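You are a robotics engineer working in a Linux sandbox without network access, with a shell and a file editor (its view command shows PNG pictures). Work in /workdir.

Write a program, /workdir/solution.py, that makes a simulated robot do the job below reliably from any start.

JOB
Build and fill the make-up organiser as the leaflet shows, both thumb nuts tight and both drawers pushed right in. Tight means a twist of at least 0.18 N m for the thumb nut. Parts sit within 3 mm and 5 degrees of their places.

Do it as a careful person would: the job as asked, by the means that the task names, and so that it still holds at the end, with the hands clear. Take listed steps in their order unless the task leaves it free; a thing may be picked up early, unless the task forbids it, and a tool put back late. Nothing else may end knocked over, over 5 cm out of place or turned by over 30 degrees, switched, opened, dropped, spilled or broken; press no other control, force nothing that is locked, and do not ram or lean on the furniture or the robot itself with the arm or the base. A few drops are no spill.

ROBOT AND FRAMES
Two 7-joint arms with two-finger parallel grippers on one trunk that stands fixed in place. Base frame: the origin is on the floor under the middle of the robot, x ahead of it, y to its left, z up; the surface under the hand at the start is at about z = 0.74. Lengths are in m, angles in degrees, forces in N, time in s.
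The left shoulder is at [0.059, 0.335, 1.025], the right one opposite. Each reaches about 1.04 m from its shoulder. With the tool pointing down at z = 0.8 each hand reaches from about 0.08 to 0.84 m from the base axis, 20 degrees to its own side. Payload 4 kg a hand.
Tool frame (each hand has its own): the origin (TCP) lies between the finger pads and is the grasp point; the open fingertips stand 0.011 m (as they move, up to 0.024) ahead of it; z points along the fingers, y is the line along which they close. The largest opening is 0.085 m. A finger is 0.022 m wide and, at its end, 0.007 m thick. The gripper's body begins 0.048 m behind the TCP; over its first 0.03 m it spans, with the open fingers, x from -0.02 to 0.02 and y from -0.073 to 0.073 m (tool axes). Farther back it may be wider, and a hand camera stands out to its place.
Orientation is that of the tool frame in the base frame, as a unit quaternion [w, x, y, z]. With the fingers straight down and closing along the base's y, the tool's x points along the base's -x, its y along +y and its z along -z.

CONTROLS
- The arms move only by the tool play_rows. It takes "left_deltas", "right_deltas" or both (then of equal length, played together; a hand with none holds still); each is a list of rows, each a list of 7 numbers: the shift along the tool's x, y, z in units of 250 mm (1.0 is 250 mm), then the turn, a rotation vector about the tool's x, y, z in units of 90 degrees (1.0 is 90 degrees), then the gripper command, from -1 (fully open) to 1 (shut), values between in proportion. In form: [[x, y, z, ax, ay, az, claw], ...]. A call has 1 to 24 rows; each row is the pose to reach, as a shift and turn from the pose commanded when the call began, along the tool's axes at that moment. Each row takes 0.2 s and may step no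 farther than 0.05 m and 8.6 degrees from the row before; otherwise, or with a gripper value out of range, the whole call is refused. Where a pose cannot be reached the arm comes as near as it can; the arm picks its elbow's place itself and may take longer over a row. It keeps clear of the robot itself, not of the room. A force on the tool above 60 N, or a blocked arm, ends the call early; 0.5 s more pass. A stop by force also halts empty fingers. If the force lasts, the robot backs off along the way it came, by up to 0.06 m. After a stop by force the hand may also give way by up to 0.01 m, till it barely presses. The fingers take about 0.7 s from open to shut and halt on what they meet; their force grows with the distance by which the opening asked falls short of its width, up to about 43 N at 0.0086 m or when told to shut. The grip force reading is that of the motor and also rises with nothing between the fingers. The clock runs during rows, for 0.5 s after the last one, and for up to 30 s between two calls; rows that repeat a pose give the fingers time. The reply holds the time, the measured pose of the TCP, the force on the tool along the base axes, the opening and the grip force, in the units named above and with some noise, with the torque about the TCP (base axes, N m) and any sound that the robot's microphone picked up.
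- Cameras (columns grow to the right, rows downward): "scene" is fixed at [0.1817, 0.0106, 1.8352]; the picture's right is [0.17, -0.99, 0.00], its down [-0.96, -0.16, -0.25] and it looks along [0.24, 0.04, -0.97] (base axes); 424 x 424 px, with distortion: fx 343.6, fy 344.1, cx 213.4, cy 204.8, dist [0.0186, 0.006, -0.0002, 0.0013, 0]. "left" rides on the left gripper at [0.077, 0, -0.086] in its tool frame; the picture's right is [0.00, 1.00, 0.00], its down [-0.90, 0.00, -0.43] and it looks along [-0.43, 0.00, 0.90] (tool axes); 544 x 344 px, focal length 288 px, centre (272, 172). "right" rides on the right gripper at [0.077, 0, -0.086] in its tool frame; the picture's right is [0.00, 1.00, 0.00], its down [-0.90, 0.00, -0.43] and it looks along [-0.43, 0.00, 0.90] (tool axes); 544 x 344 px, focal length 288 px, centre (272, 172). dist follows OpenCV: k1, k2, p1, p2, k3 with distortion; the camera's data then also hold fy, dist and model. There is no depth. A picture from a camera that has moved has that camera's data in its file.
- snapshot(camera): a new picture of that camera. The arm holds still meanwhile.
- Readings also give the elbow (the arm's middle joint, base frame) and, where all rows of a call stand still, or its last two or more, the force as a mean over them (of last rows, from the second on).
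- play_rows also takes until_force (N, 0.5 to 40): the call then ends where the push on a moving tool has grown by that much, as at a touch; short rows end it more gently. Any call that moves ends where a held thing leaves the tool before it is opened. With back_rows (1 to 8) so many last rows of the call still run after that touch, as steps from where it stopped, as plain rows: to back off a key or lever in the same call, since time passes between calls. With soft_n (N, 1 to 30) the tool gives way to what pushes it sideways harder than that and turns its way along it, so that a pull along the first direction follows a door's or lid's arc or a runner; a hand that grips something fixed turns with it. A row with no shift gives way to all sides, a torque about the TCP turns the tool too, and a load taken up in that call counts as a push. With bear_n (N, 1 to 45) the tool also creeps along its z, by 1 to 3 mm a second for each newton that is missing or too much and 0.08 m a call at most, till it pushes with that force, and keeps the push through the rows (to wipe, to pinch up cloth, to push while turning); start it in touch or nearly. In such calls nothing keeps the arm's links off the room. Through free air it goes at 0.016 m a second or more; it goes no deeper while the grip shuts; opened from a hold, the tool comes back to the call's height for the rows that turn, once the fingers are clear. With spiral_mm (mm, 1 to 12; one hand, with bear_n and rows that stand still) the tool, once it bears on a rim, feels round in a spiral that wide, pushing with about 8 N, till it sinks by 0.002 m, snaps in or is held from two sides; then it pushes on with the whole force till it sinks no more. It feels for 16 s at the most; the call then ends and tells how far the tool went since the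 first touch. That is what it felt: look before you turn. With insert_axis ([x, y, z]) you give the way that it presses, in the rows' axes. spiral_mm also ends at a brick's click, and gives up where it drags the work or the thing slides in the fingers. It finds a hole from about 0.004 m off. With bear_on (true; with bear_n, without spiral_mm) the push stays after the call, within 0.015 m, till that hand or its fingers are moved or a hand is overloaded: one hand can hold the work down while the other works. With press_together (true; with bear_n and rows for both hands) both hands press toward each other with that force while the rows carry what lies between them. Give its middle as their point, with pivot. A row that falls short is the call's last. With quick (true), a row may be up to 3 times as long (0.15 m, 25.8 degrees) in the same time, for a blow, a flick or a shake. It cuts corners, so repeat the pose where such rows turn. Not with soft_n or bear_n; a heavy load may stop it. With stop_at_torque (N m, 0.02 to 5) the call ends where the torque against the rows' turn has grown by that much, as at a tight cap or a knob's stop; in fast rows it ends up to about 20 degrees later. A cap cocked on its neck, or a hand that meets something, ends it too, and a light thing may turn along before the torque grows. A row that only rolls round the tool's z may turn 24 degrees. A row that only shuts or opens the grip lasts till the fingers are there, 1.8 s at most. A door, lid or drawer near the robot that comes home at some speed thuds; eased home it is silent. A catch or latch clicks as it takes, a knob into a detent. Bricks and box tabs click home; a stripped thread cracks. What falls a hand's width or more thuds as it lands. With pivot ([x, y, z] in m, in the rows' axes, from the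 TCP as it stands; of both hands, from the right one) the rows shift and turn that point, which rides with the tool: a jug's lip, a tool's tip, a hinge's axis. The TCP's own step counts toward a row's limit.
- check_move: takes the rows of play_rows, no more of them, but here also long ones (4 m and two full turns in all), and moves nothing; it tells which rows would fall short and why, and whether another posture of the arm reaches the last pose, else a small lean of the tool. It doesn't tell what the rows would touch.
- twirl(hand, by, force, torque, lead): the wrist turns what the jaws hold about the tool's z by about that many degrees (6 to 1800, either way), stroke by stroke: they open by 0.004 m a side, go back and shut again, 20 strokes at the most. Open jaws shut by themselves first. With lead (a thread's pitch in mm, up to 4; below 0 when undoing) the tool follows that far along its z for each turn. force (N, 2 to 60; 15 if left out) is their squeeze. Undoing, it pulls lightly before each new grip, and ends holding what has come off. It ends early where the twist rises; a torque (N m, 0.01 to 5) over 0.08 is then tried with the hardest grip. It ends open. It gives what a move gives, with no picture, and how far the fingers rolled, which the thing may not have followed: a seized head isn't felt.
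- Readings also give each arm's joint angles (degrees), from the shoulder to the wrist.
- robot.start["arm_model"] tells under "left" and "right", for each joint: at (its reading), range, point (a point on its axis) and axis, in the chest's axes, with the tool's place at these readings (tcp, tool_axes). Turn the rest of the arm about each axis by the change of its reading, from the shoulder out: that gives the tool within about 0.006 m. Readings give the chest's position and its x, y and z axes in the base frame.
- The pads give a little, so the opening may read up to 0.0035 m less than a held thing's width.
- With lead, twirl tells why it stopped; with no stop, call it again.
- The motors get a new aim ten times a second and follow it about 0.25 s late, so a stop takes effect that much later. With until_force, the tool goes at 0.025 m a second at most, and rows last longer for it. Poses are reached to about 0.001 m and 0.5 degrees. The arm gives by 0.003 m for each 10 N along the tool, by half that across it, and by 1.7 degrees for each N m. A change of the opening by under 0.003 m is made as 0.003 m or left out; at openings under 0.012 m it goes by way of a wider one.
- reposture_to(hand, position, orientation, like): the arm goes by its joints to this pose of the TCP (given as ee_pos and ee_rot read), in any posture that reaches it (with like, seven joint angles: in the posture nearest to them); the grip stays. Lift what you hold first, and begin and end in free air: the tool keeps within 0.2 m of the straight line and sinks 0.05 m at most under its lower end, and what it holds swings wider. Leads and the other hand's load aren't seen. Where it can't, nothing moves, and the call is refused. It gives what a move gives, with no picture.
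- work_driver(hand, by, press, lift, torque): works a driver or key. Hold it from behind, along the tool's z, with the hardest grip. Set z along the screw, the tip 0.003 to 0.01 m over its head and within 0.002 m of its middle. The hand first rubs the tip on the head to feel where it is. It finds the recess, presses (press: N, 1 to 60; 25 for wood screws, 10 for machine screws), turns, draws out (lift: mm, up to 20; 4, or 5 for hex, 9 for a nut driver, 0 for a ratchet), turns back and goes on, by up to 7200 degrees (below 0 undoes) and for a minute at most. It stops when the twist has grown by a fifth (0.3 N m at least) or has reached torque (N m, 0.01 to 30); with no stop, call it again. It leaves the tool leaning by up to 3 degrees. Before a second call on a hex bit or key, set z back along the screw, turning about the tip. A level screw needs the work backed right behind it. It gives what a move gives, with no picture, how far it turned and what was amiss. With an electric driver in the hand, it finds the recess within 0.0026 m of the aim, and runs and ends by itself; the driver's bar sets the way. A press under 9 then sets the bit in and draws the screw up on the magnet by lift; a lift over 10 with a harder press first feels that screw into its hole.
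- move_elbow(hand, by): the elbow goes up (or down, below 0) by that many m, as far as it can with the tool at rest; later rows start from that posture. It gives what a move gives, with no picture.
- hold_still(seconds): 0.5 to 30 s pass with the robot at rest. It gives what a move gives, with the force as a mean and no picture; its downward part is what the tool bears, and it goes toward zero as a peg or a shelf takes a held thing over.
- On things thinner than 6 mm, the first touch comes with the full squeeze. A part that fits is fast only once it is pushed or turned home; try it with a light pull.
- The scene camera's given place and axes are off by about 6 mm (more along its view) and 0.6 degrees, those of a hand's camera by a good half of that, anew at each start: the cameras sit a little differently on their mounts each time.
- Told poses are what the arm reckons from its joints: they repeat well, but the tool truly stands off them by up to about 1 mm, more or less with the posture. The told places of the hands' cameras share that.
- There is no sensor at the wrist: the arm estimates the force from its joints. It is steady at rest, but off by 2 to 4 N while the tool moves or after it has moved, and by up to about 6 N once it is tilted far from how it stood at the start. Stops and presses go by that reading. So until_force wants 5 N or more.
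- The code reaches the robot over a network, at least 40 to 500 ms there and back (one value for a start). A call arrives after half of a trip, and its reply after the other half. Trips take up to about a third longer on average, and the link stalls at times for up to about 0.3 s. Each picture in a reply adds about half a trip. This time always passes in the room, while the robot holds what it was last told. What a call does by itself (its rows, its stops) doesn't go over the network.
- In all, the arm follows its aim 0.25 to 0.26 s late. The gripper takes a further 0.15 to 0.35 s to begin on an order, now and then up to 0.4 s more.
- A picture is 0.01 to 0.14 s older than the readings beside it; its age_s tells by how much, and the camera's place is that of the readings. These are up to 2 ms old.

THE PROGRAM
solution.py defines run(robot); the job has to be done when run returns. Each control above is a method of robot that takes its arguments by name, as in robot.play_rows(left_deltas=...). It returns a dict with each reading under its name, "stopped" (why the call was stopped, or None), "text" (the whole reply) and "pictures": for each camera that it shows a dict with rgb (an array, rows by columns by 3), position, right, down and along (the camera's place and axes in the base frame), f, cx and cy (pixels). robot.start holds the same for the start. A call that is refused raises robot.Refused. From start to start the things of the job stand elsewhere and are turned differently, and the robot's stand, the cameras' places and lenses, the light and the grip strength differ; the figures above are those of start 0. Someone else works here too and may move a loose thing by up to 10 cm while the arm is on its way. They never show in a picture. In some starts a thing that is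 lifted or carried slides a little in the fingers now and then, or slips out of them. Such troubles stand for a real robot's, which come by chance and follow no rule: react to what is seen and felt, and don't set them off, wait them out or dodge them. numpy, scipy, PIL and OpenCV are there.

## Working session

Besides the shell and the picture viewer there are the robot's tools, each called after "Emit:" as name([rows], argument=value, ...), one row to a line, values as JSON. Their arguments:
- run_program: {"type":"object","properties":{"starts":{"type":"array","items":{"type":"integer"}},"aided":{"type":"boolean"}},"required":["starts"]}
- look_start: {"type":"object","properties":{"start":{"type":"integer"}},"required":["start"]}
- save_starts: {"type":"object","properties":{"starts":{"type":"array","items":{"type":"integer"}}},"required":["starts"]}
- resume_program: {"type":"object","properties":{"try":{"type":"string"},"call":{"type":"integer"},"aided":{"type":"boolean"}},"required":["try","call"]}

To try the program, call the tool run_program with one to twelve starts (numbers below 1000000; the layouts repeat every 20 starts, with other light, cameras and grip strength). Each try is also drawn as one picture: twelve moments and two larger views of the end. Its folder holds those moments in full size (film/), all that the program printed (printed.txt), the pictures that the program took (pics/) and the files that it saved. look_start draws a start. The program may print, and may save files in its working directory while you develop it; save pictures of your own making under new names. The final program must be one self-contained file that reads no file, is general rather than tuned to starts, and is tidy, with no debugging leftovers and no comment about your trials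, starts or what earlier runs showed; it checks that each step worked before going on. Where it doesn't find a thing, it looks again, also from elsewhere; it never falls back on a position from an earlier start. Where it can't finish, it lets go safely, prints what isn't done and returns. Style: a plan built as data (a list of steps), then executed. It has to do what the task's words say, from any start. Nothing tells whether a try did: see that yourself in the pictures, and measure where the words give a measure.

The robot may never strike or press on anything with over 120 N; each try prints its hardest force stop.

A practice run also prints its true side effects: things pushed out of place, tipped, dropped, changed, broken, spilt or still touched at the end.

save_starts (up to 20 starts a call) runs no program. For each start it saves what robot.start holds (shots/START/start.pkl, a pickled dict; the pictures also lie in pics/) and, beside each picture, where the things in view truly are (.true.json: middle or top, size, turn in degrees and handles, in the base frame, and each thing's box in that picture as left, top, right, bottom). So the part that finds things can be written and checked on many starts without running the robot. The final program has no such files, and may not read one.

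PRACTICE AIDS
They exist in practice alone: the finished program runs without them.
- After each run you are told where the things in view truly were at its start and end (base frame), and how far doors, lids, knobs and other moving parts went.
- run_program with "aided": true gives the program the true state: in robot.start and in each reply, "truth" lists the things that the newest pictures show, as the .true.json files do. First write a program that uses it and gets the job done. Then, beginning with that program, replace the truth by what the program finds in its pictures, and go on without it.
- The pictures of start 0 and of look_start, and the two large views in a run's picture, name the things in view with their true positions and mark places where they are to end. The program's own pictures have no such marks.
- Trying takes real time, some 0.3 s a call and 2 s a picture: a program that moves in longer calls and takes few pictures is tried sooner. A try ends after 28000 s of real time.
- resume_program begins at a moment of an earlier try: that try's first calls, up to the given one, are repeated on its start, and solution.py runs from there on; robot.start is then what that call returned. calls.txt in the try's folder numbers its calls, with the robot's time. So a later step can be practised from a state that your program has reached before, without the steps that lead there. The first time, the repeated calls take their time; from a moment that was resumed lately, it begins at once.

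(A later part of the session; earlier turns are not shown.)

```bash
cd /workdir && cat src/k_fitting.py
```

```text
# ---------------------------------------------------------------- putting parts in their seats

SEATED = spread(0.6, 0.6, 0.3, 0.3, 0.3, 0.3)
TIGHT = 0.28
EFFORT = 100
SNUG_TRIES = [(0, 0, yaw) for yaw in (0, 0, 0.5, -0.5, 1, -1)]
LOOSE_TRIES = [(0, 0, 0)] + [(1.3 * x, 1.3 * y, 0) for x, y in ((1, 0), (-1, 0), (0, 1), (0, -1), *product((1, -1), (1, -1)))]


class Step(NamedTuple):
    """A part, its seat on the base and the way from there into free air (mm), how it is put in and how brought home."""
    name: str
    kind: str
    seat: tuple
    way: tuple
    method: str
    finish: str = None
    colour: str = None

    def takes(self, thing):
        return thing.kind == self.kind and self.colour in (None, thing.colour)


class Fitting:
    """One hand brings a part into its seat, while the other hand's camera watches."""

    def __init__(self, job, hand, step, thing, symmetry):
        self.job, self.hand, self.step, self.thing, self.symmetry = job, hand, step, thing, symmetry
        self.arm = job.arms[hand]
        self.cameras = [hand]
        self.felt = False

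    def run(self):
        """Do what is left to do, also after a mishap."""
        if self.thing.holder == self.hand:
            try:
                self.hover()
                self.review_walls()
                getattr(self, self.step.method)()
            except Trouble:
                if not (self.job.has_lost(self.hand) and self.is_guided()):
                    self.withdraw()
                    raise
                self.job.release(self.hand, self.job.base)
                self.inspect()
            checkpoint(self.job, "let go " + self.step.name)  #dbg
        if self.step.finish:
            getattr(self, self.step.finish)()
        self.confirm()

    def seat(self):
        return self.job.base.pose @ at(*self.step.seat)

    def home(self):
        """The part's pose on the base once it is in its seat."""
        return at(*self.step.seat) @ self.symmetry

    def tool(self, away):
        """The tool's pose when the part is `away` from its seat."""
        return self.seat() @ away @ self.symmetry @ inv(self.thing.pose)

    def away(self):
        """Where the part is, as seen from its seat."""
        return inv(self.seat()) @ self.thing.placed(self.job.rig.tools()) @ inv(self.symmetry)

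    def height(self, x=0):
        """How many mm the part is above its seat, at this place along it."""
        return apply(self.away(), (x * MM, 0, 0))[2] / MM

    def is_guided(self):
        """Whether the part is so far in that it stays on its way without the hand."""
        return np.linalg.norm(self.away()[:3, 3]) / MM < np.linalg.norm(self.step.way[1]) - 8

    def hover(self):
        """Bring the part to the outer end of its way, and the other hand's camera to where it sees that."""
        job, other = self.job, other_hand(self.hand)
        tools = [self.tool(at(*offset)) for offset in self.step.way]
        inner, outer = tools[0], tools[-1]
        tools.append(inner @ shift(z=-BACK))
        job.make_room(self.hand, tools)
        job.travel(self.hand, moved(outer, 0.012 * UP))
        if job.watch(other, self.thing, [inner @ self.thing.pose, outer @ self.thing.pose], tools):
            self.cameras = [other, self.hand]

    def review_walls(self):
        """Make sure that the walls stand as they were put, as long as no panel holds them."""
        job, walls = self.job, list(self.job.seated.values())
        if walls and all(wall.thing.kind == "wall" for wall in walls):
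            views = job.look(*self.cameras)
            self.track_base(views)
            for wall in walls:
                if job.strays.count(wall.thing) < 3 and in_sight(wall.thing, views, job.things):
                    if wall.judge(views) < 0.45 or not wall.is_home():
                        wall.give_up()
                        raise Trouble(f"{wall.step.name} doesn't stand as it was put")
                    wall.thing.pose = wall.home()

    def withdraw(self):
        """Take a part that is still held back out along its way."""
        if self.thing.holder == self.hand and not self.job.has_lost(self.hand) and np.linalg.norm(self.away()[:3, 3]) < 0.12:
            way = np.array(self.step.way) * MM
            for start, end in zip(way, way[1:]):
                left = max((end - self.away()[:3, 3]) @ unit(end - start), 0)
                self.arm.feel(moved(self.arm.aimed(), self.seat()[:3, :3] @ unit(end - start) * left), 15)

    def track_base(self, views):
        job, base = self.job, self.job.base
        riders = [rider for rider in job.riders(base) if rider is not self.thing]
        last = base.pose
        share = fit({base: SLID}, views, job.things, (4, 3, 2, 1.5), riders=riders)[base]
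        for enough, shifts, yaws in ((0.78, (-2, 0, 2), (0,)), (0.65, (-5, 0, 5), (-2, 0, 2))):
            if share < enough:
                starts = [last @ flat(x * MM, y * MM, 0, yaw) for x, y, yaw in product(shifts, shifts, yaws)]
                share = best_fit(base, [base.pose] + starts, SLID, views, job.things, riders=riders)
        log("   base", round(share, 2), md(inv(last) @ base.pose))  #dbg
        if share < 0.5:
            base.pose = last
            job.doubt(base)
            raise Trouble("the base isn't where it was")

    def measure(self):
        views = self.job.look(*self.cameras)
        self.track_base(views)
        self.job.measure(self.hand, views, over_base=True, guided=self.is_guided())

    def advance(self, away):
        """Set the part on course, then move it on to `away` or till it meets something."""
        goal, now = self.tool(away), self.arm.aimed()
        left = (now - goal)[:3, 3] @ self.seat()[:3, :3]
        left = left * (np.abs(left) == np.abs(left).max())
        first = moved(goal, self.seat()[:3, :3] @ (left - np.clip(left, -0.002, 0.002)))
        rows = np.concatenate([between(now, first, 0.003), between(first, goal, 0.003)])
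        self.arm.play(rows, free=away[2, 3] > 0.012, until_force=5)
        log("   advance", md(away)[:3], "stopped" if self.job.rig.readings["stopped"] else "", md(self.away()), self.arm.reading("ft_force"))  #dbg

    def feel_in(self):
        """Feel round for the opening, bearing on the rim."""
        self.arm.spiral(8, 2)
        log("   spiral", md(self.away()), self.arm.reading("ft_force"))  #dbg

    def lower(self, offset, slack=2.2):
        """Lower the part to `offset` (mm); where it lands on a rim, feel for the opening."""
        enough, snug = max(offset[2], 0) + slack, self.thing.kind != "cup"
        for x, y, yaw in SNUG_TRIES if snug else LOOSE_TRIES:
            self.measure()
            if self.height() > enough:
                self.advance(at(*offset) @ at(x, y, 0) @ turn("z", yaw * 0.06 / max(self.thing.shape.radius, 0.06)))
            landed = self.height()
            if landed > enough and snug:
                self.feel_in()
            if self.height() < enough:
                return
            if offset[2] < 0 and self.is_guided() and self.height() > landed - 6 and self.settles():
                return
            self.arm.go(moved(self.arm.pose(), 0.006 * UP))
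        raise Trouble(f"the {self.step.name} doesn't go in")

    def settles(self):
        """Open the fingers and see whether the part is home without them; if not, they take it again."""
        thing, held = self.thing, self.thing.pose
        self.arm.jaws(self.job.holds[self.hand].grip.opening * MM)
        thing.holder, thing.pose = self.job.base, at(*self.step.seat) @ self.away() @ self.symmetry
        home = False
        with suppress(Trouble):
            home = self.inspect() > 0.5 and self.is_home()
        log("   settles", home)  #dbg
        thing.holder, thing.pose = self.hand, inv(self.arm.pose()) @ thing.placed() if home else held
        if not home:
            self.arm.jaws(0)
        return home

    def insert(self):
        """Lower the part down its way and let go."""
        for offset in self.step.way[::-1]:
            if self.height() > offset[2] + 2.2:
                self.lower(offset)
        self.job.release(self.hand, self.job.base)

    def lay(self):
        """Thread the deck onto the stud by the hand, swing its far end onto the other stud, and lower it."""
        end = STUD_X * np.sign((self.symmetry @ inv(self.thing.pose))[0, 3])

        def ends(near, far):
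            """The deck with its holes at these (y, z) from their seats."""
            slope_y, slope_z = np.degrees(np.subtract(near, far) / (2 * end))
            return at(end, *near) @ turn("z", slope_y) @ turn("y", -slope_z) @ at(-end, 0, 0)

        def swing(near, far, width):
            shares = (-1, -0.5, 0, 0.5, 1, 1, 0.5, 0, -0.5, -1, -1, 0)
            self.arm.play([self.tool(ends((0, near), (width * share, far))) for share in shares], free=False)

        for near, far in (((-4, 42), (-4, 42)), ((-4, 26), (-5, 29)), ((0, 21), (-3, 26)), ((0, 10), (-3, 20))):
            self.measure()
            self.advance(ends(near, far))
        if self.height(end) > 13:
            self.feel_in()
        for width in (3, 4, 5, 6):
            if self.height(end) > 13:
                raise Trouble("the deck doesn't go over the stud")
            swing(9, 16 - width, width)
            self.measure()
            log("   ends", self.height(end), self.height(-end))  #dbg
            if self.height(-end) < 17.5 - width:
                break
        else:
            raise Trouble("the deck doesn't go over the far stud")
        self.advance(ends((0, -1), (0, -2)))
        if self.height(end) > 2.2:
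            self.feel_in()
        self.measure()
        log("   ends", self.height(end), self.height(-end))  #dbg
        if self.height(-end) > 2.2:
            swing(0, -3, 2)
        self.job.release(self.hand, self.job.base)

    def thread(self):
        """Set the nut on its stud."""
        for offset in self.step.way[:0:-1]:
            self.lower(offset)
        self.lower((0, 0, 5), 4.5)
        self.arm.jaws(0.036)
        self.thing.holder, self.thing.pose = self.job.base, self.home()

    def tighten(self):
        """Spin the nut down till it is tight."""
        arm = self.arm
        self.job.park(other_hand(self.hand))
        self.cameras = [self.hand]
        for _ in range(8):
            yaw = yaw_of(inv(self.seat()) @ arm.aimed())
            arm.jaws(max(arm.gap(), 0.032))
            arm.go(self.seat() @ flat(0, 0, 0.0055 + fingertip(0.026), yaw) @ turn("x", 180))
            reason = arm.twirl(720, lead=1.0, torque=TIGHT)
            self.felt = bool(reason) and "torque asked" in reason
            seen = self.inspect() > 0.3
            if self.felt or not seen:
                break
        arm.go(arm.aimed() @ shift(z=-BACK))
        if seen and not self.felt:
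            if self.height() > 5:
                self.give_up()
            raise Trouble(f"the {self.step.name} doesn't get tight")

    def slide(self):
        """Start the drawer in its bay and let go of it."""
        inner, mouth, above = np.array(self.step.way)
        for offset in (above, mouth):
            self.measure()
            self.advance(at(*offset))
        for x, z in ((0, 0), (0, -0.7), (0, 0.7), (0.8, 0), (-0.8, 0), (0, -1.4)):
            self.measure()
            self.advance(at(*mouth + (x, 10, z)))
            self.measure()
            if self.away()[1, 3] / MM > mouth[1] + 8:
                break
            self.advance(at(*mouth))
        else:
            raise Trouble(f"{self.step.name} doesn't go into its bay")
        self.advance(at(*inner))
        self.measure()
        self.job.release(self.hand, self.job.base)

    def push(self):
        """Push the drawer by its knob, with shut fingers, till it stops."""
        job, pushes = self.job, pushes_of("drawer")
        clear = min(self.away()[1, 3] / MM, 0) - 4
        berth = Berth(self.seat(), np.array([(0, -MM, 0), (0, clear * MM, 0)]) @ self.seat()[:3, :3].T)
        costs = np.array([job.planner.rate(hand, self.thing, pushes, berth) + (hand != self.hand) for hand in HANDS])
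        if not np.isfinite(costs).any():
            raise Trouble(f"no hand gets at the knob of {self.step.name}")
        (side, index), = cheapest(costs, 1)
        hand, push = HANDS[side], pushes[index].pose
        arm = job.arms[hand]
        arm.jaws(0)
        job.make_room(hand, [self.seat() @ push])
        job.travel(hand, self.seat() @ at(0, clear, 0) @ push)
        log("   push", hand, md(push), md(self.away()))  #dbg
        for force in (5, 6, 8, 11):
            arm.feel(self.seat() @ at(0, 3, 0) @ push, force)
            pushed = arm.pose() @ inv(push)
            log("   pushed", md(inv(self.seat()) @ pushed), arm.reading("ft_force"))  #dbg
            if (inv(self.seat()) @ pushed)[1, 3] > -0.0008:
                break
        arm.go(arm.pose() @ inv(push) @ at(0, -8, 0) @ push)
        arm.go(arm.aimed() @ shift(z=-BACK))
        self.track_base(job.look(*self.cameras))
        depth = (inv(self.seat()) @ pushed)[1, 3] / MM
        self.thing.pose = at(*self.step.seat) @ at(0, min(depth, 0), 0)
        if depth < -1.5:
            raise Trouble(f"{self.step.name} sticks")
        self.felt = depth < 2.4

    def inspect(self):
        views = self.job.look(*self.cameras)
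        self.track_base(views)
        return self.judge(views)

    def judge(self, views):
        """Fit the part, let go of, to views: in its seat, unless another pose fits clearly better.

        Gives the share of its edges that were found.
        """
        thing, home, last = self.thing, self.home(), self.thing.pose
        share = best_fit(thing, [home], SEATED, views, self.job.things, (3, 2, 1.5))
        seated, outward = thing.pose, unit(np.subtract(self.step.way[1], self.step.way[0]))
        starts = [last] + [at(*outward * distance) @ home for distance in (3, 6, 9, 12)]
        starts += [home @ turn("y", lean) for lean in (-4, 4) if thing.kind == "wall"]
        other = best_fit(thing, starts, JOLTED, views, self.job.things) if share < 0.88 else 0
        log("   inspect", self.step.name, round(share, 2), round(other, 2), md(self.away()))  #dbg
        if other > max(share + 0.12, 0.6):
            return other
        thing.pose = seated
        return share

    def is_home(self):
        away, shape = self.away(), self.thing.shape
        feet = shape.corners[shape.corners[:, 2] == shape.low[2]]
        lean = 2.5 if self.thing.kind == "wall" else 4
        return ((apply(away, feet) - feet)[:, 2].max() < 0.0026 and away[2, 2] > np.cos(np.radians(lean))
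                and np.linalg.norm((apply(away, shape.middle) - shape.middle)[:2]) < 0.004)

    def confirm(self):
        """Make sure that the part sits in its seat, with looks from elsewhere if the first leaves doubt."""
        job, thing = self.job, self.thing
        for hand in (None, self.hand, other_hand(self.hand)):
            if hand and job.watch(hand, thing, [thing.placed()]):
                self.cameras = [hand]
            seen = self.inspect() > 0.5
            if (seen or self.felt) and self.is_home():
                thing.pose = self.home()
                if thing.kind == "cup" and thing in job.sureness:
                    self.check_mouth()
                job.seated[self.step.name] = self
                return
        if not (seen and self.step.finish):
            self.give_up()
        raise Trouble(f"the {self.step.name} doesn't sit in its place")

    def check_mouth(self):
        """Look into a cup that had tumbled, to see that it stands with its mouth up."""
        try:
            self.job.check_way_round(self.thing, self.job.look_at_end(self.hand, self.thing))
        except Trouble:
            self.give_up()
            raise

    def give_up(self):
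        self.job.seated.pop(self.step.name, None)
        self.job.lose(self.thing)


class Job(Handling):
    """Works through the steps of a plan."""

    def __init__(self, robot):
        super().__init__(robot)
        self.seated = {}
        self.fitting = None

    def memory(self):  #dbg
        ix = lambda t: self.things.index(t) if t in self.things else None; ft = lambda f: (f.hand, f.step.name, ix(f.thing), f.symmetry, f.cameras)  #dbg
        return dict(holds={h: (tuple(g.grip), g.pose, 1) for h, g in self.holds.items()}, area=self.planner.area, seated={k: ix(f.thing) for k, f in self.seated.items()}, doubted=[ix(t) for t in self.doubted], strays=[ix(t) for t in self.strays], origins={ix(t): p for t, p in self.origins.items()}, fitting=self.fitting and ft(self.fitting))  #dbg

    def left_of(self, plan):
        return [step for step in plan if step.name not in self.seated]

    def carry_out(self, plan):
        """Work on the first step that isn't done, by as many changes of grip and fresh starts as it takes."""
        effort = Counter()
        while self.left_of(plan):
            step = self.left_of(plan)[0]
            if not effort[step]: checkpoint(self, step.name)  #dbg
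            effort[step] += 1
            if effort[step] > EFFORT:
                raise Trouble(f"the {step.name} doesn't get to its place")
            try:
                self.settle_doubts()
                self.work_on(step)
            except Trouble as trouble:
                log("!! trouble", trouble)  #dbg
                checkpoint(self, "trouble")  #dbg
                effort[step] += 4
                if effort[step] >= EFFORT:
                    raise
                self.recover()

    def work_on(self, step):
        """Do the next thing that brings a step on."""
        if self.fitting and self.fitting.step is step and self.fitting.thing.holder is self.base:
            return self.fitting.run()
        berth = Berth(self.base.pose @ at(*step.seat), np.array(step.way) * MM @ self.base.pose[:3, :3].T)
        hand = next((hand for hand in HANDS if self.load(hand)), None)
        if hand is None:
            return self.fetch(step, berth)
        thing = self.load(hand)
        if not step.takes(thing) or self.planner.is_blocked(thing, berth):
            return self.put_aside(hand) if thing.kind in STANDERS else self.let_go(hand)
        grip, start = self.holds[hand].grip._replace(pose=inv(thing.pose)), thing.placed(self.rig.tools())
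        target = (self.planner.seating(hand, thing, grip, start, berth)
                  or self.planner.detour(hand, thing, grip, start, self.planner.offers(thing, berth)))
        if target is None:
            self.planner.failed_grips.append((thing, self.holds[hand].grip))
            spot = (thing in self.strays or not grip.firm) and self.planner.open_spot(hand, thing, grip, start)
            if spot:
                self.set_down(hand, spot)
                self.lose(thing)
            self.let_go(hand)
            raise Trouble(f"the {step.kind} can't be brought to its place in this grip")
        if isinstance(target, Meeting):
            self.hand_over(hand, target)
        elif target.way is LIFT:
            self.set_down(hand, target)
        else:
            checkpoint(self, "held " + step.name)  #dbg
            self.fitting = Fitting(self, hand, step, thing, inv(berth.pose) @ target.pose)
            self.fitting.run()

    def fetch(self, step, berth):
        """Pick up a part for a step, one that has gone astray first; else what is in its way."""
        loose = [thing for thing in self.things if step.takes(thing) and thing.holder is not self.base]
        if not loose:
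            thing = next(thing for thing in self.missing if step.takes(thing))
            self.missing.remove(thing)
            self.things.append(thing)
            self.doubt(thing)
            raise Trouble(f"the {step.kind} is nowhere to be seen")
        for group in [[thing] for thing in loose if thing in self.strays] + [loose] + [[thing] for thing in loose]:
            choice = self.planner.fetching(group, berth) or len(group) == 1 and self.clearing(group[0], berth)
            if choice:
                return self.pick(*choice)
        for thing in loose:
            choice = thing.holder is None and self.planner.shifting(thing)
            if choice:
                return self.pick(*choice)
            choice = thing.holder is None and self.planner.dragging(thing)
            if choice:
                return self.drag(thing, *choice)
        self.doubt(loose[0].holder or loose[0])
        raise Trouble(f"there is no way to bring a {step.kind} to its place")

    def clearing(self, thing, berth):
        """Which hand is to pick up which loose thing that keeps a part from its seat, and in which grip; or None."""
        planner, ends = self.planner, (thing.placed(), berth.pose)
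        loose = [other for other in self.standers() if other is not thing]
        loose.sort(key=lambda other: min(separation(other.shape, other.pose[None], thing.shape, end, 1)[0] for end in ends))
        planner.ignored, culprits = loose[:5], []
        for other in loose[:5][::-1] if planner.fetching([thing], berth) else []:
            planner.ignored.remove(other)
            if not planner.fetching([thing], berth):
                planner.ignored.append(other)
                culprits.append(other)
        planner.ignored = []
        for other in culprits:
            grips = grips_of(other.kind)
            costs = np.array([planner.rate_takings(hand, other, grips) for hand in HANDS])
            for side, index in cheapest(costs, 1):
                return HANDS[side], other, grips[index]
        return None

    def put_aside(self, hand):
        """Stand what a hand holds on a free spot, well away from the organiser and from where it stood."""
        thing = self.load(hand)
        grip, start = self.holds[hand].grip._replace(pose=inv(thing.pose)), thing.placed(self.rig.tools())
        shunned = np.vstack([apply(self.base.pose, [(x, -0.07, 0) for x in (-0.12, 0, 0.12)]), self.origins[thing][:3, 3]])
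        berth = self.planner.spot(hand, thing, grip, start, [(hand, grip)], shunned)
        if berth is None:
            raise Trouble(f"there is no free spot for the {thing.kind}")
        self.set_down(hand, berth)

    def let_go(self, hand):
        """Put down what a hand holds: where it came from, else on a free spot, else on what is below it."""
        for way in (lambda: self.set_down(hand, Berth(self.origins[self.load(hand)], LIFT)), lambda: self.put_aside(hand)):
            if self.load(hand):
                with suppress(Trouble):
                    way()
        if self.load(hand):
            self.leave_below(hand)

    def stand_down(self):
        """Leave both hands empty and clear of everything."""
        for hand in HANDS:
            with suppress(Trouble):
                self.recover()
                self.let_go(hand)
                self.park(hand)
```

View /workdir/tmp/m.png

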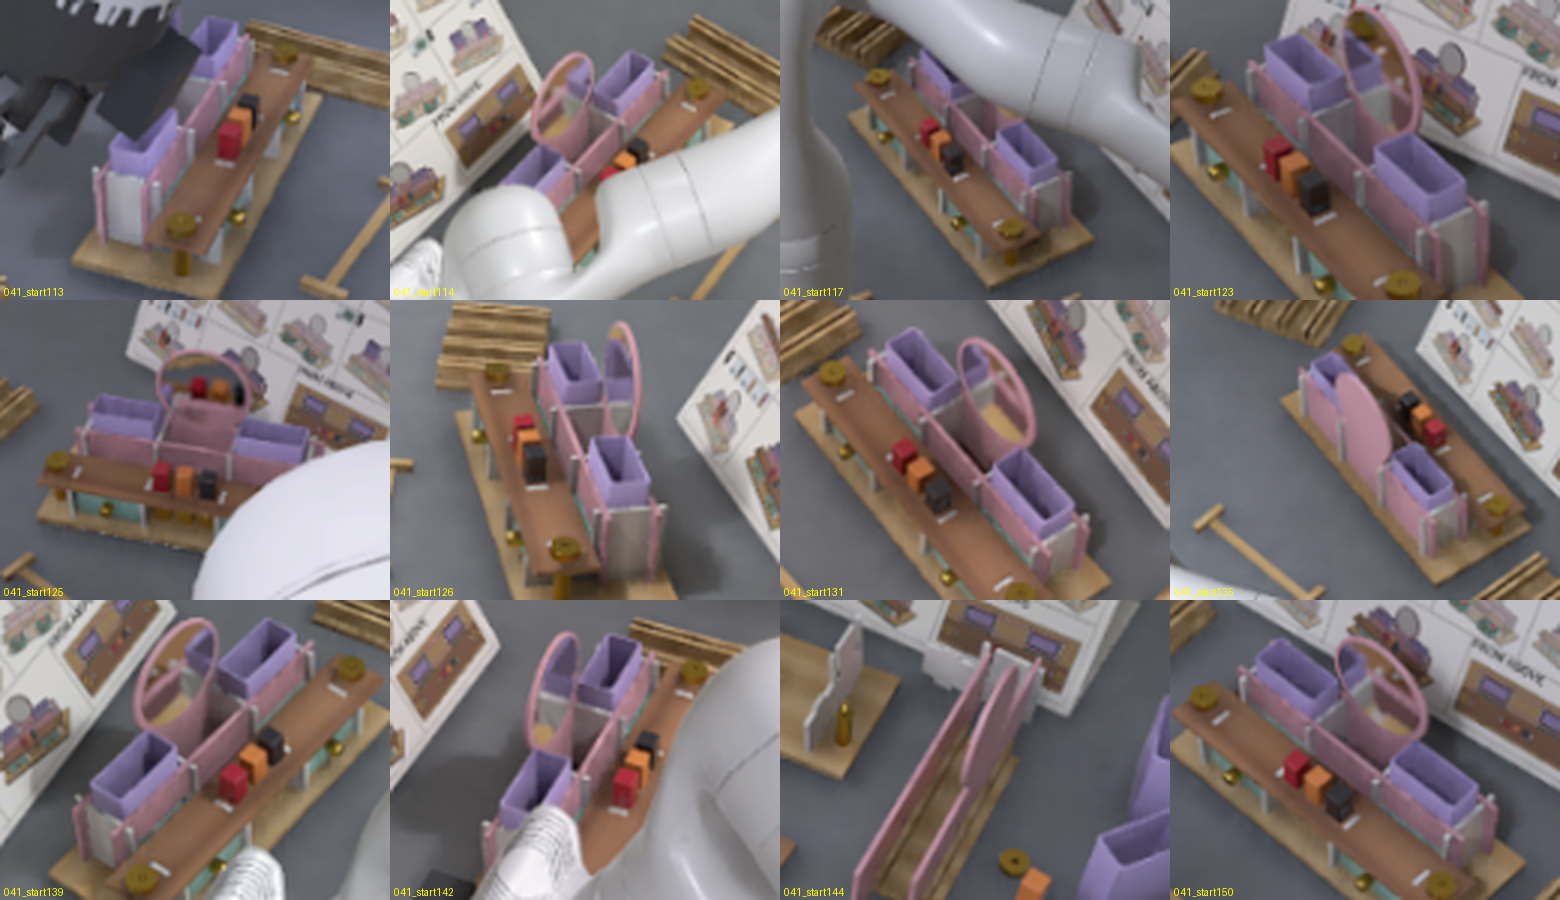

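```bash
cd /workdir && cat x9.py && cat mk.py && cat src/b_arm.py
```

```text
def script(job):
    job.recover()
    last = job.left_of(PLAN)[0]
    try: job.carry_out([s for s in PLAN if s.name in job.seated] + [last]); print('done', last.name)
    except Trouble as e: log('!! FAILED', e); print(last.name, repr(e))
    job.stand_down()
"""mk.py [experiment.py] [resume=TRY:CALL]  -> solution.py (dev build); mk.py final -> final build"""
import sys,glob,pickle,base64,zlib,re
src=''.join(open(f).read() for f in sorted(glob.glob('/workdir/src/*.py')))
args=sys.argv[1:]
if args==['final']:
    out='\n'.join(l for l in src.split('\n') if not l.rstrip().endswith('#dbg'))
    out=re.sub(r'\n{3,}(?=    )','\n\n',out)
else:
    out=src+open('/workdir/exp_lib.py').read()
    state=[]
    for a in args:
        if a.startswith('resume='):
            run,call=a[7:].split(':'); S=pickle.load(open(sorted(glob.glob(f'/workdir/runs/{run}*'),key=len)[0]+'/states.pkl','rb'))
            state.append(S[int(call)]); state[-1]['call']=int(call); print('resume at',state[-1]['tag'])
    out+='STATE = %r\n'%(base64.b64encode(zlib.compress(pickle.dumps(state))).decode())
    out+=open('/workdir/exp_main.py').read()
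    for a in args:
        if a.endswith('.py'): out+=open(a).read()
open('/workdir/solution.py','w').write(out); compile(out,'solution.py','exec')


# ---------------------------------------------------------------- the arms

CAMERA_MOUNT = frame((0.077, 0.0, -0.086), rot("y", -25.5) @ rot("z", 90))
OPENING = 0.085


def euler(axes, *angles):
    return Rotation.from_euler(axes, np.stack(angles, -1), degrees=True).as_matrix()


class Kinematics:
    """An arm as shoulder, elbow and wrist, with the elbow up: enough to tell what it reaches, and how.

    Its joints are pan, lift, elbow, roll, bend and spin, in degrees. Poses and joints come in stacks.
    """

    LOW = np.array([-110, -40, 9, -110, 12, -163])
    HIGH = np.array([110, 110, 138, 110, 112, 163])

    def __init__(self, start, hand):
        model = start["arm_model"][hand]
        points = np.array(model["point"])
        self.sign = 1 if hand == "left" else -1
        self.shoulder = np.array(start["chest position"]) + [points[0, 0], points[0, 1], points[1, 2]]
        self.upper = np.linalg.norm(points[3] - points[1])
        self.fore = np.linalg.norm(points[5] - points[3])
        self.hand = np.linalg.norm(np.array(model["tcp"]) - points[5])

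    def solve(self, poses):
        x, y, z = (poses[:, :3, 3] - self.hand * poses[:, :3, 2] - self.shoulder).T
        cosine = (x * x + y * y + z * z - self.upper ** 2 - self.fore ** 2) / (2 * self.upper * self.fore)
        elbow = np.arccos(np.clip(cosine, -1, 1))
        lift = np.arctan2(np.hypot(x, y), z) - np.arctan2(np.sin(elbow), self.upper / self.fore + np.cos(elbow))
        pan, lift, elbow = np.degrees([np.arctan2(y, x), lift, elbow])
        wrist = euler("ZY", pan, lift + elbow).transpose(0, 2, 1) @ poses[:, :3, :3] * (-1, -1, 1)
        roll, bend, spin = np.degrees([np.arctan2(wrist[:, 1, 2], wrist[:, 0, 2]), np.arccos(np.clip(wrist[:, 2, 2], -1, 1)),
                                       np.arctan2(wrist[:, 2, 1], -wrist[:, 2, 0])])
        return np.stack([pan, lift, elbow, roll, bend, spin], 1)

    def room(self, joints):
        """How many degrees are left to the nearest joint's stop; those of a stretching elbow count half."""
        return np.minimum((joints - self.LOW) * (1, 1, 0.5, 1, 1, 1), self.HIGH - joints).min(1)

    def bones(self, joints):
        """The places of the elbow and the wrist."""
        pan, lift, elbow = joints.T[:3]
        middle = self.shoulder + self.upper * euler("ZY", pan, lift)[:, :, 2]
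        return middle, middle + self.fore * euler("ZY", pan, lift + elbow)[:, :, 2]

    def forward(self, joints):
        pan, lift, elbow, roll, bend, spin = joints.T
        poses = np.tile(np.eye(4), (len(joints), 1, 1))
        poses[:, :3, :3] = euler("ZY", pan, lift + elbow) @ euler("ZYZ", roll, bend, spin + 180)
        poses[:, :3, 3] = self.bones(joints)[1] + self.hand * poses[:, :3, 2]
        return poses

    def as_read(self, joints):
        """One set of joints as the arm's seven readings."""
        pan, lift, elbow, roll, bend, spin = joints
        return [float(angle) for angle in (-self.sign * pan, lift, 0, elbow, self.sign * roll, bend, self.sign * spin)]
```

```bash
cd /workdir && cat src/e_rig.py
```

```text
# ---------------------------------------------------------------- moving the robot

SHORT = "it fell short"
LANDING = spread(0.35, 0.35, 0.35, 0.2, 0.2, 0.2)
AIM_DRIFT = spread(0.1, 0.1, 0.1, 0.03, 0.03, 0.03)


class Trouble(Exception):
    """A step didn't go as it should."""


class Rig:
    """The robot's newest readings, its arms and the calibration of the hand cameras."""

    def __init__(self, robot):
        self.robot = robot
        self.readings = robot.start
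        self.mounts = {hand: CAMERA_MOUNT.copy() for hand in HANDS}
        self.arms = {hand: Arm(self, hand) for hand in HANDS}

    def call(self, control, **arguments):
        try:
            self.readings = getattr(self.robot, control)(**arguments)
        except self.robot.Refused as refusal:
            raise Trouble(f"{control} was refused: {refusal}")
        called(self, control, arguments)  #dbg
        return self.readings

    def tools(self):
        return {hand: arm.pose() for hand, arm in self.arms.items()}

    def gaps(self):
        return {hand: arm.gap() for hand, arm in self.arms.items()}

    def look(self, *hands):
        """Pictures of these hands' cameras, once the arms are at rest."""
        self.call("hold_still", seconds=0.5)
        pictures = {hand: self.robot.snapshot(camera=hand)["pictures"][hand] for hand in hands}
        tools = self.tools()
        for hand, picture in pictures.items():
            axes = Rotation.from_matrix(np.array([picture["right"], picture["down"], picture["along"]]).T)
            tools[hand] = frame(picture["position"], axes.as_matrix()) @ inv(CAMERA_MOUNT)
            self.arms[hand].note_pictured(tools[hand])
        pictured([View(pictures[hand], hand, tools, self.gaps(), self.mounts) for hand in hands])  #dbg
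        return [View(pictures[hand], hand, tools, self.gaps(), self.mounts) for hand in hands]


class Arm:
    """One arm. Poses are those of the TCP, in the frame in which its camera's places are told.

    Rows count from the pose last commanded, which the robot doesn't tell. `aim` is an estimate of it,
    and `doubt` its covariance; each landing in free air improves it.
    """

    def __init__(self, rig, hand):
        self.rig, self.hand = rig, hand
        self.offset = np.zeros(3)
        self.claw = -1.0
        self.aim_anew()

    def reading(self, name):
        return self.rig.readings[f"{self.hand}_{name}"]

    def told(self):
        w, x, y, z = self.reading("ee_rot")
        return frame(self.reading("ee_pos"), Rotation.from_quat([x, y, z, w]).as_matrix())

    def pose(self):
        return shift(*self.offset) @ self.told()

    def aimed(self):
        return shift(*self.offset) @ self.aim

    def gap(self):
        return self.reading("finger_gap")

    def wound_up(self):
        """Whether the upper arm has rolled so far that the shoulder may run into its stop."""
        return abs(self.reading("joint angles")[2]) > 95

    def note_pictured(self, tool):
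        self.offset = tool[:3, 3] - self.told()[:3, 3]

    def aim_anew(self):
        self.aim, self.doubt = self.told(), np.diag(spread(2, 2, 2, 0.5, 0.5, 0.5) ** 2)

    def aim_at(self, pose):
        back = inv(pose) @ self.aim
        carry = np.kron(np.eye(2), back[:3, :3])
        carry[:3, 3:] = np.cross(back[:3, 3], back[:3, :3].T).T
        self.aim, self.doubt = pose, carry @ self.doubt @ carry.T + np.diag(AIM_DRIFT ** 2)

    def note_landed(self):
        gain = self.doubt @ inv(self.doubt + np.diag(LANDING ** 2))
        self.aim = self.aim @ from_vector(gain @ to_vector(inv(self.aim) @ self.told()))
        self.doubt = self.doubt - gain @ self.doubt

    def play(self, poses, free=True, **options):
        """Play poses as rows; `free` says that the last one is in free air. Gives why it was stopped, if it was."""
        while len(poses):
            rows, poses = shift(*-self.offset) @ np.array(poses[:20]), poses[20:]
            steps = [to_vector(inv(self.aim) @ pose) for pose in rows]
            deltas = [[float(value) for value in (*step[:3] / 0.25, *step[3:] / (np.pi / 2), self.claw)] for step in steps]
            stopped = self.rig.call("play_rows", **{self.hand + "_deltas": deltas}, **options)["stopped"]
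            self.aim_at(rows[-1])
            distance, angle = apart(self.aim, self.told())
            if stopped or free and (distance > 0.004 or angle > 2):
                if not stopped: log("   short", self.hand, md(inv(self.aim) @ self.told()), self.reading("joint angles"))  #dbg
                self.aim_anew()
                return stopped or SHORT
        if free:
            self.note_landed()
        return None

    def follow(self, poses, **options):
        """Play poses through free air. Tells whether the arm got to the last one."""
        stopped = self.play(poses, **options)
        if stopped not in (None, SHORT):
            raise Trouble(f"the {self.hand} arm was stopped: {stopped}")
        return stopped is None

    def go(self, target):
        """Go slowly and straight to a pose close by, with nothing to be met on the way."""
        if not any(self.follow(between(self.aimed(), target, 0.01), until_force=20) for _ in range(3)):
            raise Trouble(f"the {self.hand} arm didn't get where it should")

    def feel(self, target, force=5, pace=0.003):
        """Go straight to a pose, or till the push has grown by `force`. Tells whether something was met."""
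        return self.play(between(self.aimed(), target, pace), free=False, until_force=force) is not None

    def spiral(self, force, width):
        """Push down with this force and feel round for an opening; the tool stays where that takes it."""
        down = [float(value) for value in -self.aim[2, :3]]
        self.play([self.aimed()] * 3, free=False, bear_n=force, insert_axis=down, spiral_mm=width)
        self.aim_anew()

    def twirl(self, degrees, **options):
        """Turn what the jaws hold, stroke by stroke. Gives why it stopped, if it did."""
        stopped = self.rig.call("twirl", hand=self.hand, by=degrees, **options)["stopped"]
        self.claw = 1 - 2 * self.gap() / OPENING
        self.aim_anew()
        return stopped

    def raise_elbow(self):
        self.rig.call("move_elbow", hand=self.hand, by=0.3)
        self.aim_anew()

    def swing(self, target, joints):
        """Go to a pose by the joints, ending in the posture nearest to `joints`."""
        told = shift(*-self.offset) @ target
        x, y, z, w = Rotation.from_matrix(told[:3, :3]).as_quat()
        stopped = self.rig.call("reposture_to", hand=self.hand, position=told[:3, 3].tolist(),
                                orientation=[float(w), float(x), float(y), float(z)], like=joints)["stopped"]
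        self.aim_anew()
        if stopped:
            raise Trouble(f"the {self.hand} arm didn't get where it should: {stopped}")

    def jaws(self, gap):
        claw = float(np.clip(1 - 2 * gap / OPENING, -1, 1))
        if claw != self.claw:
            self.claw = claw
            self.play([self.aimed()], free=False)
```

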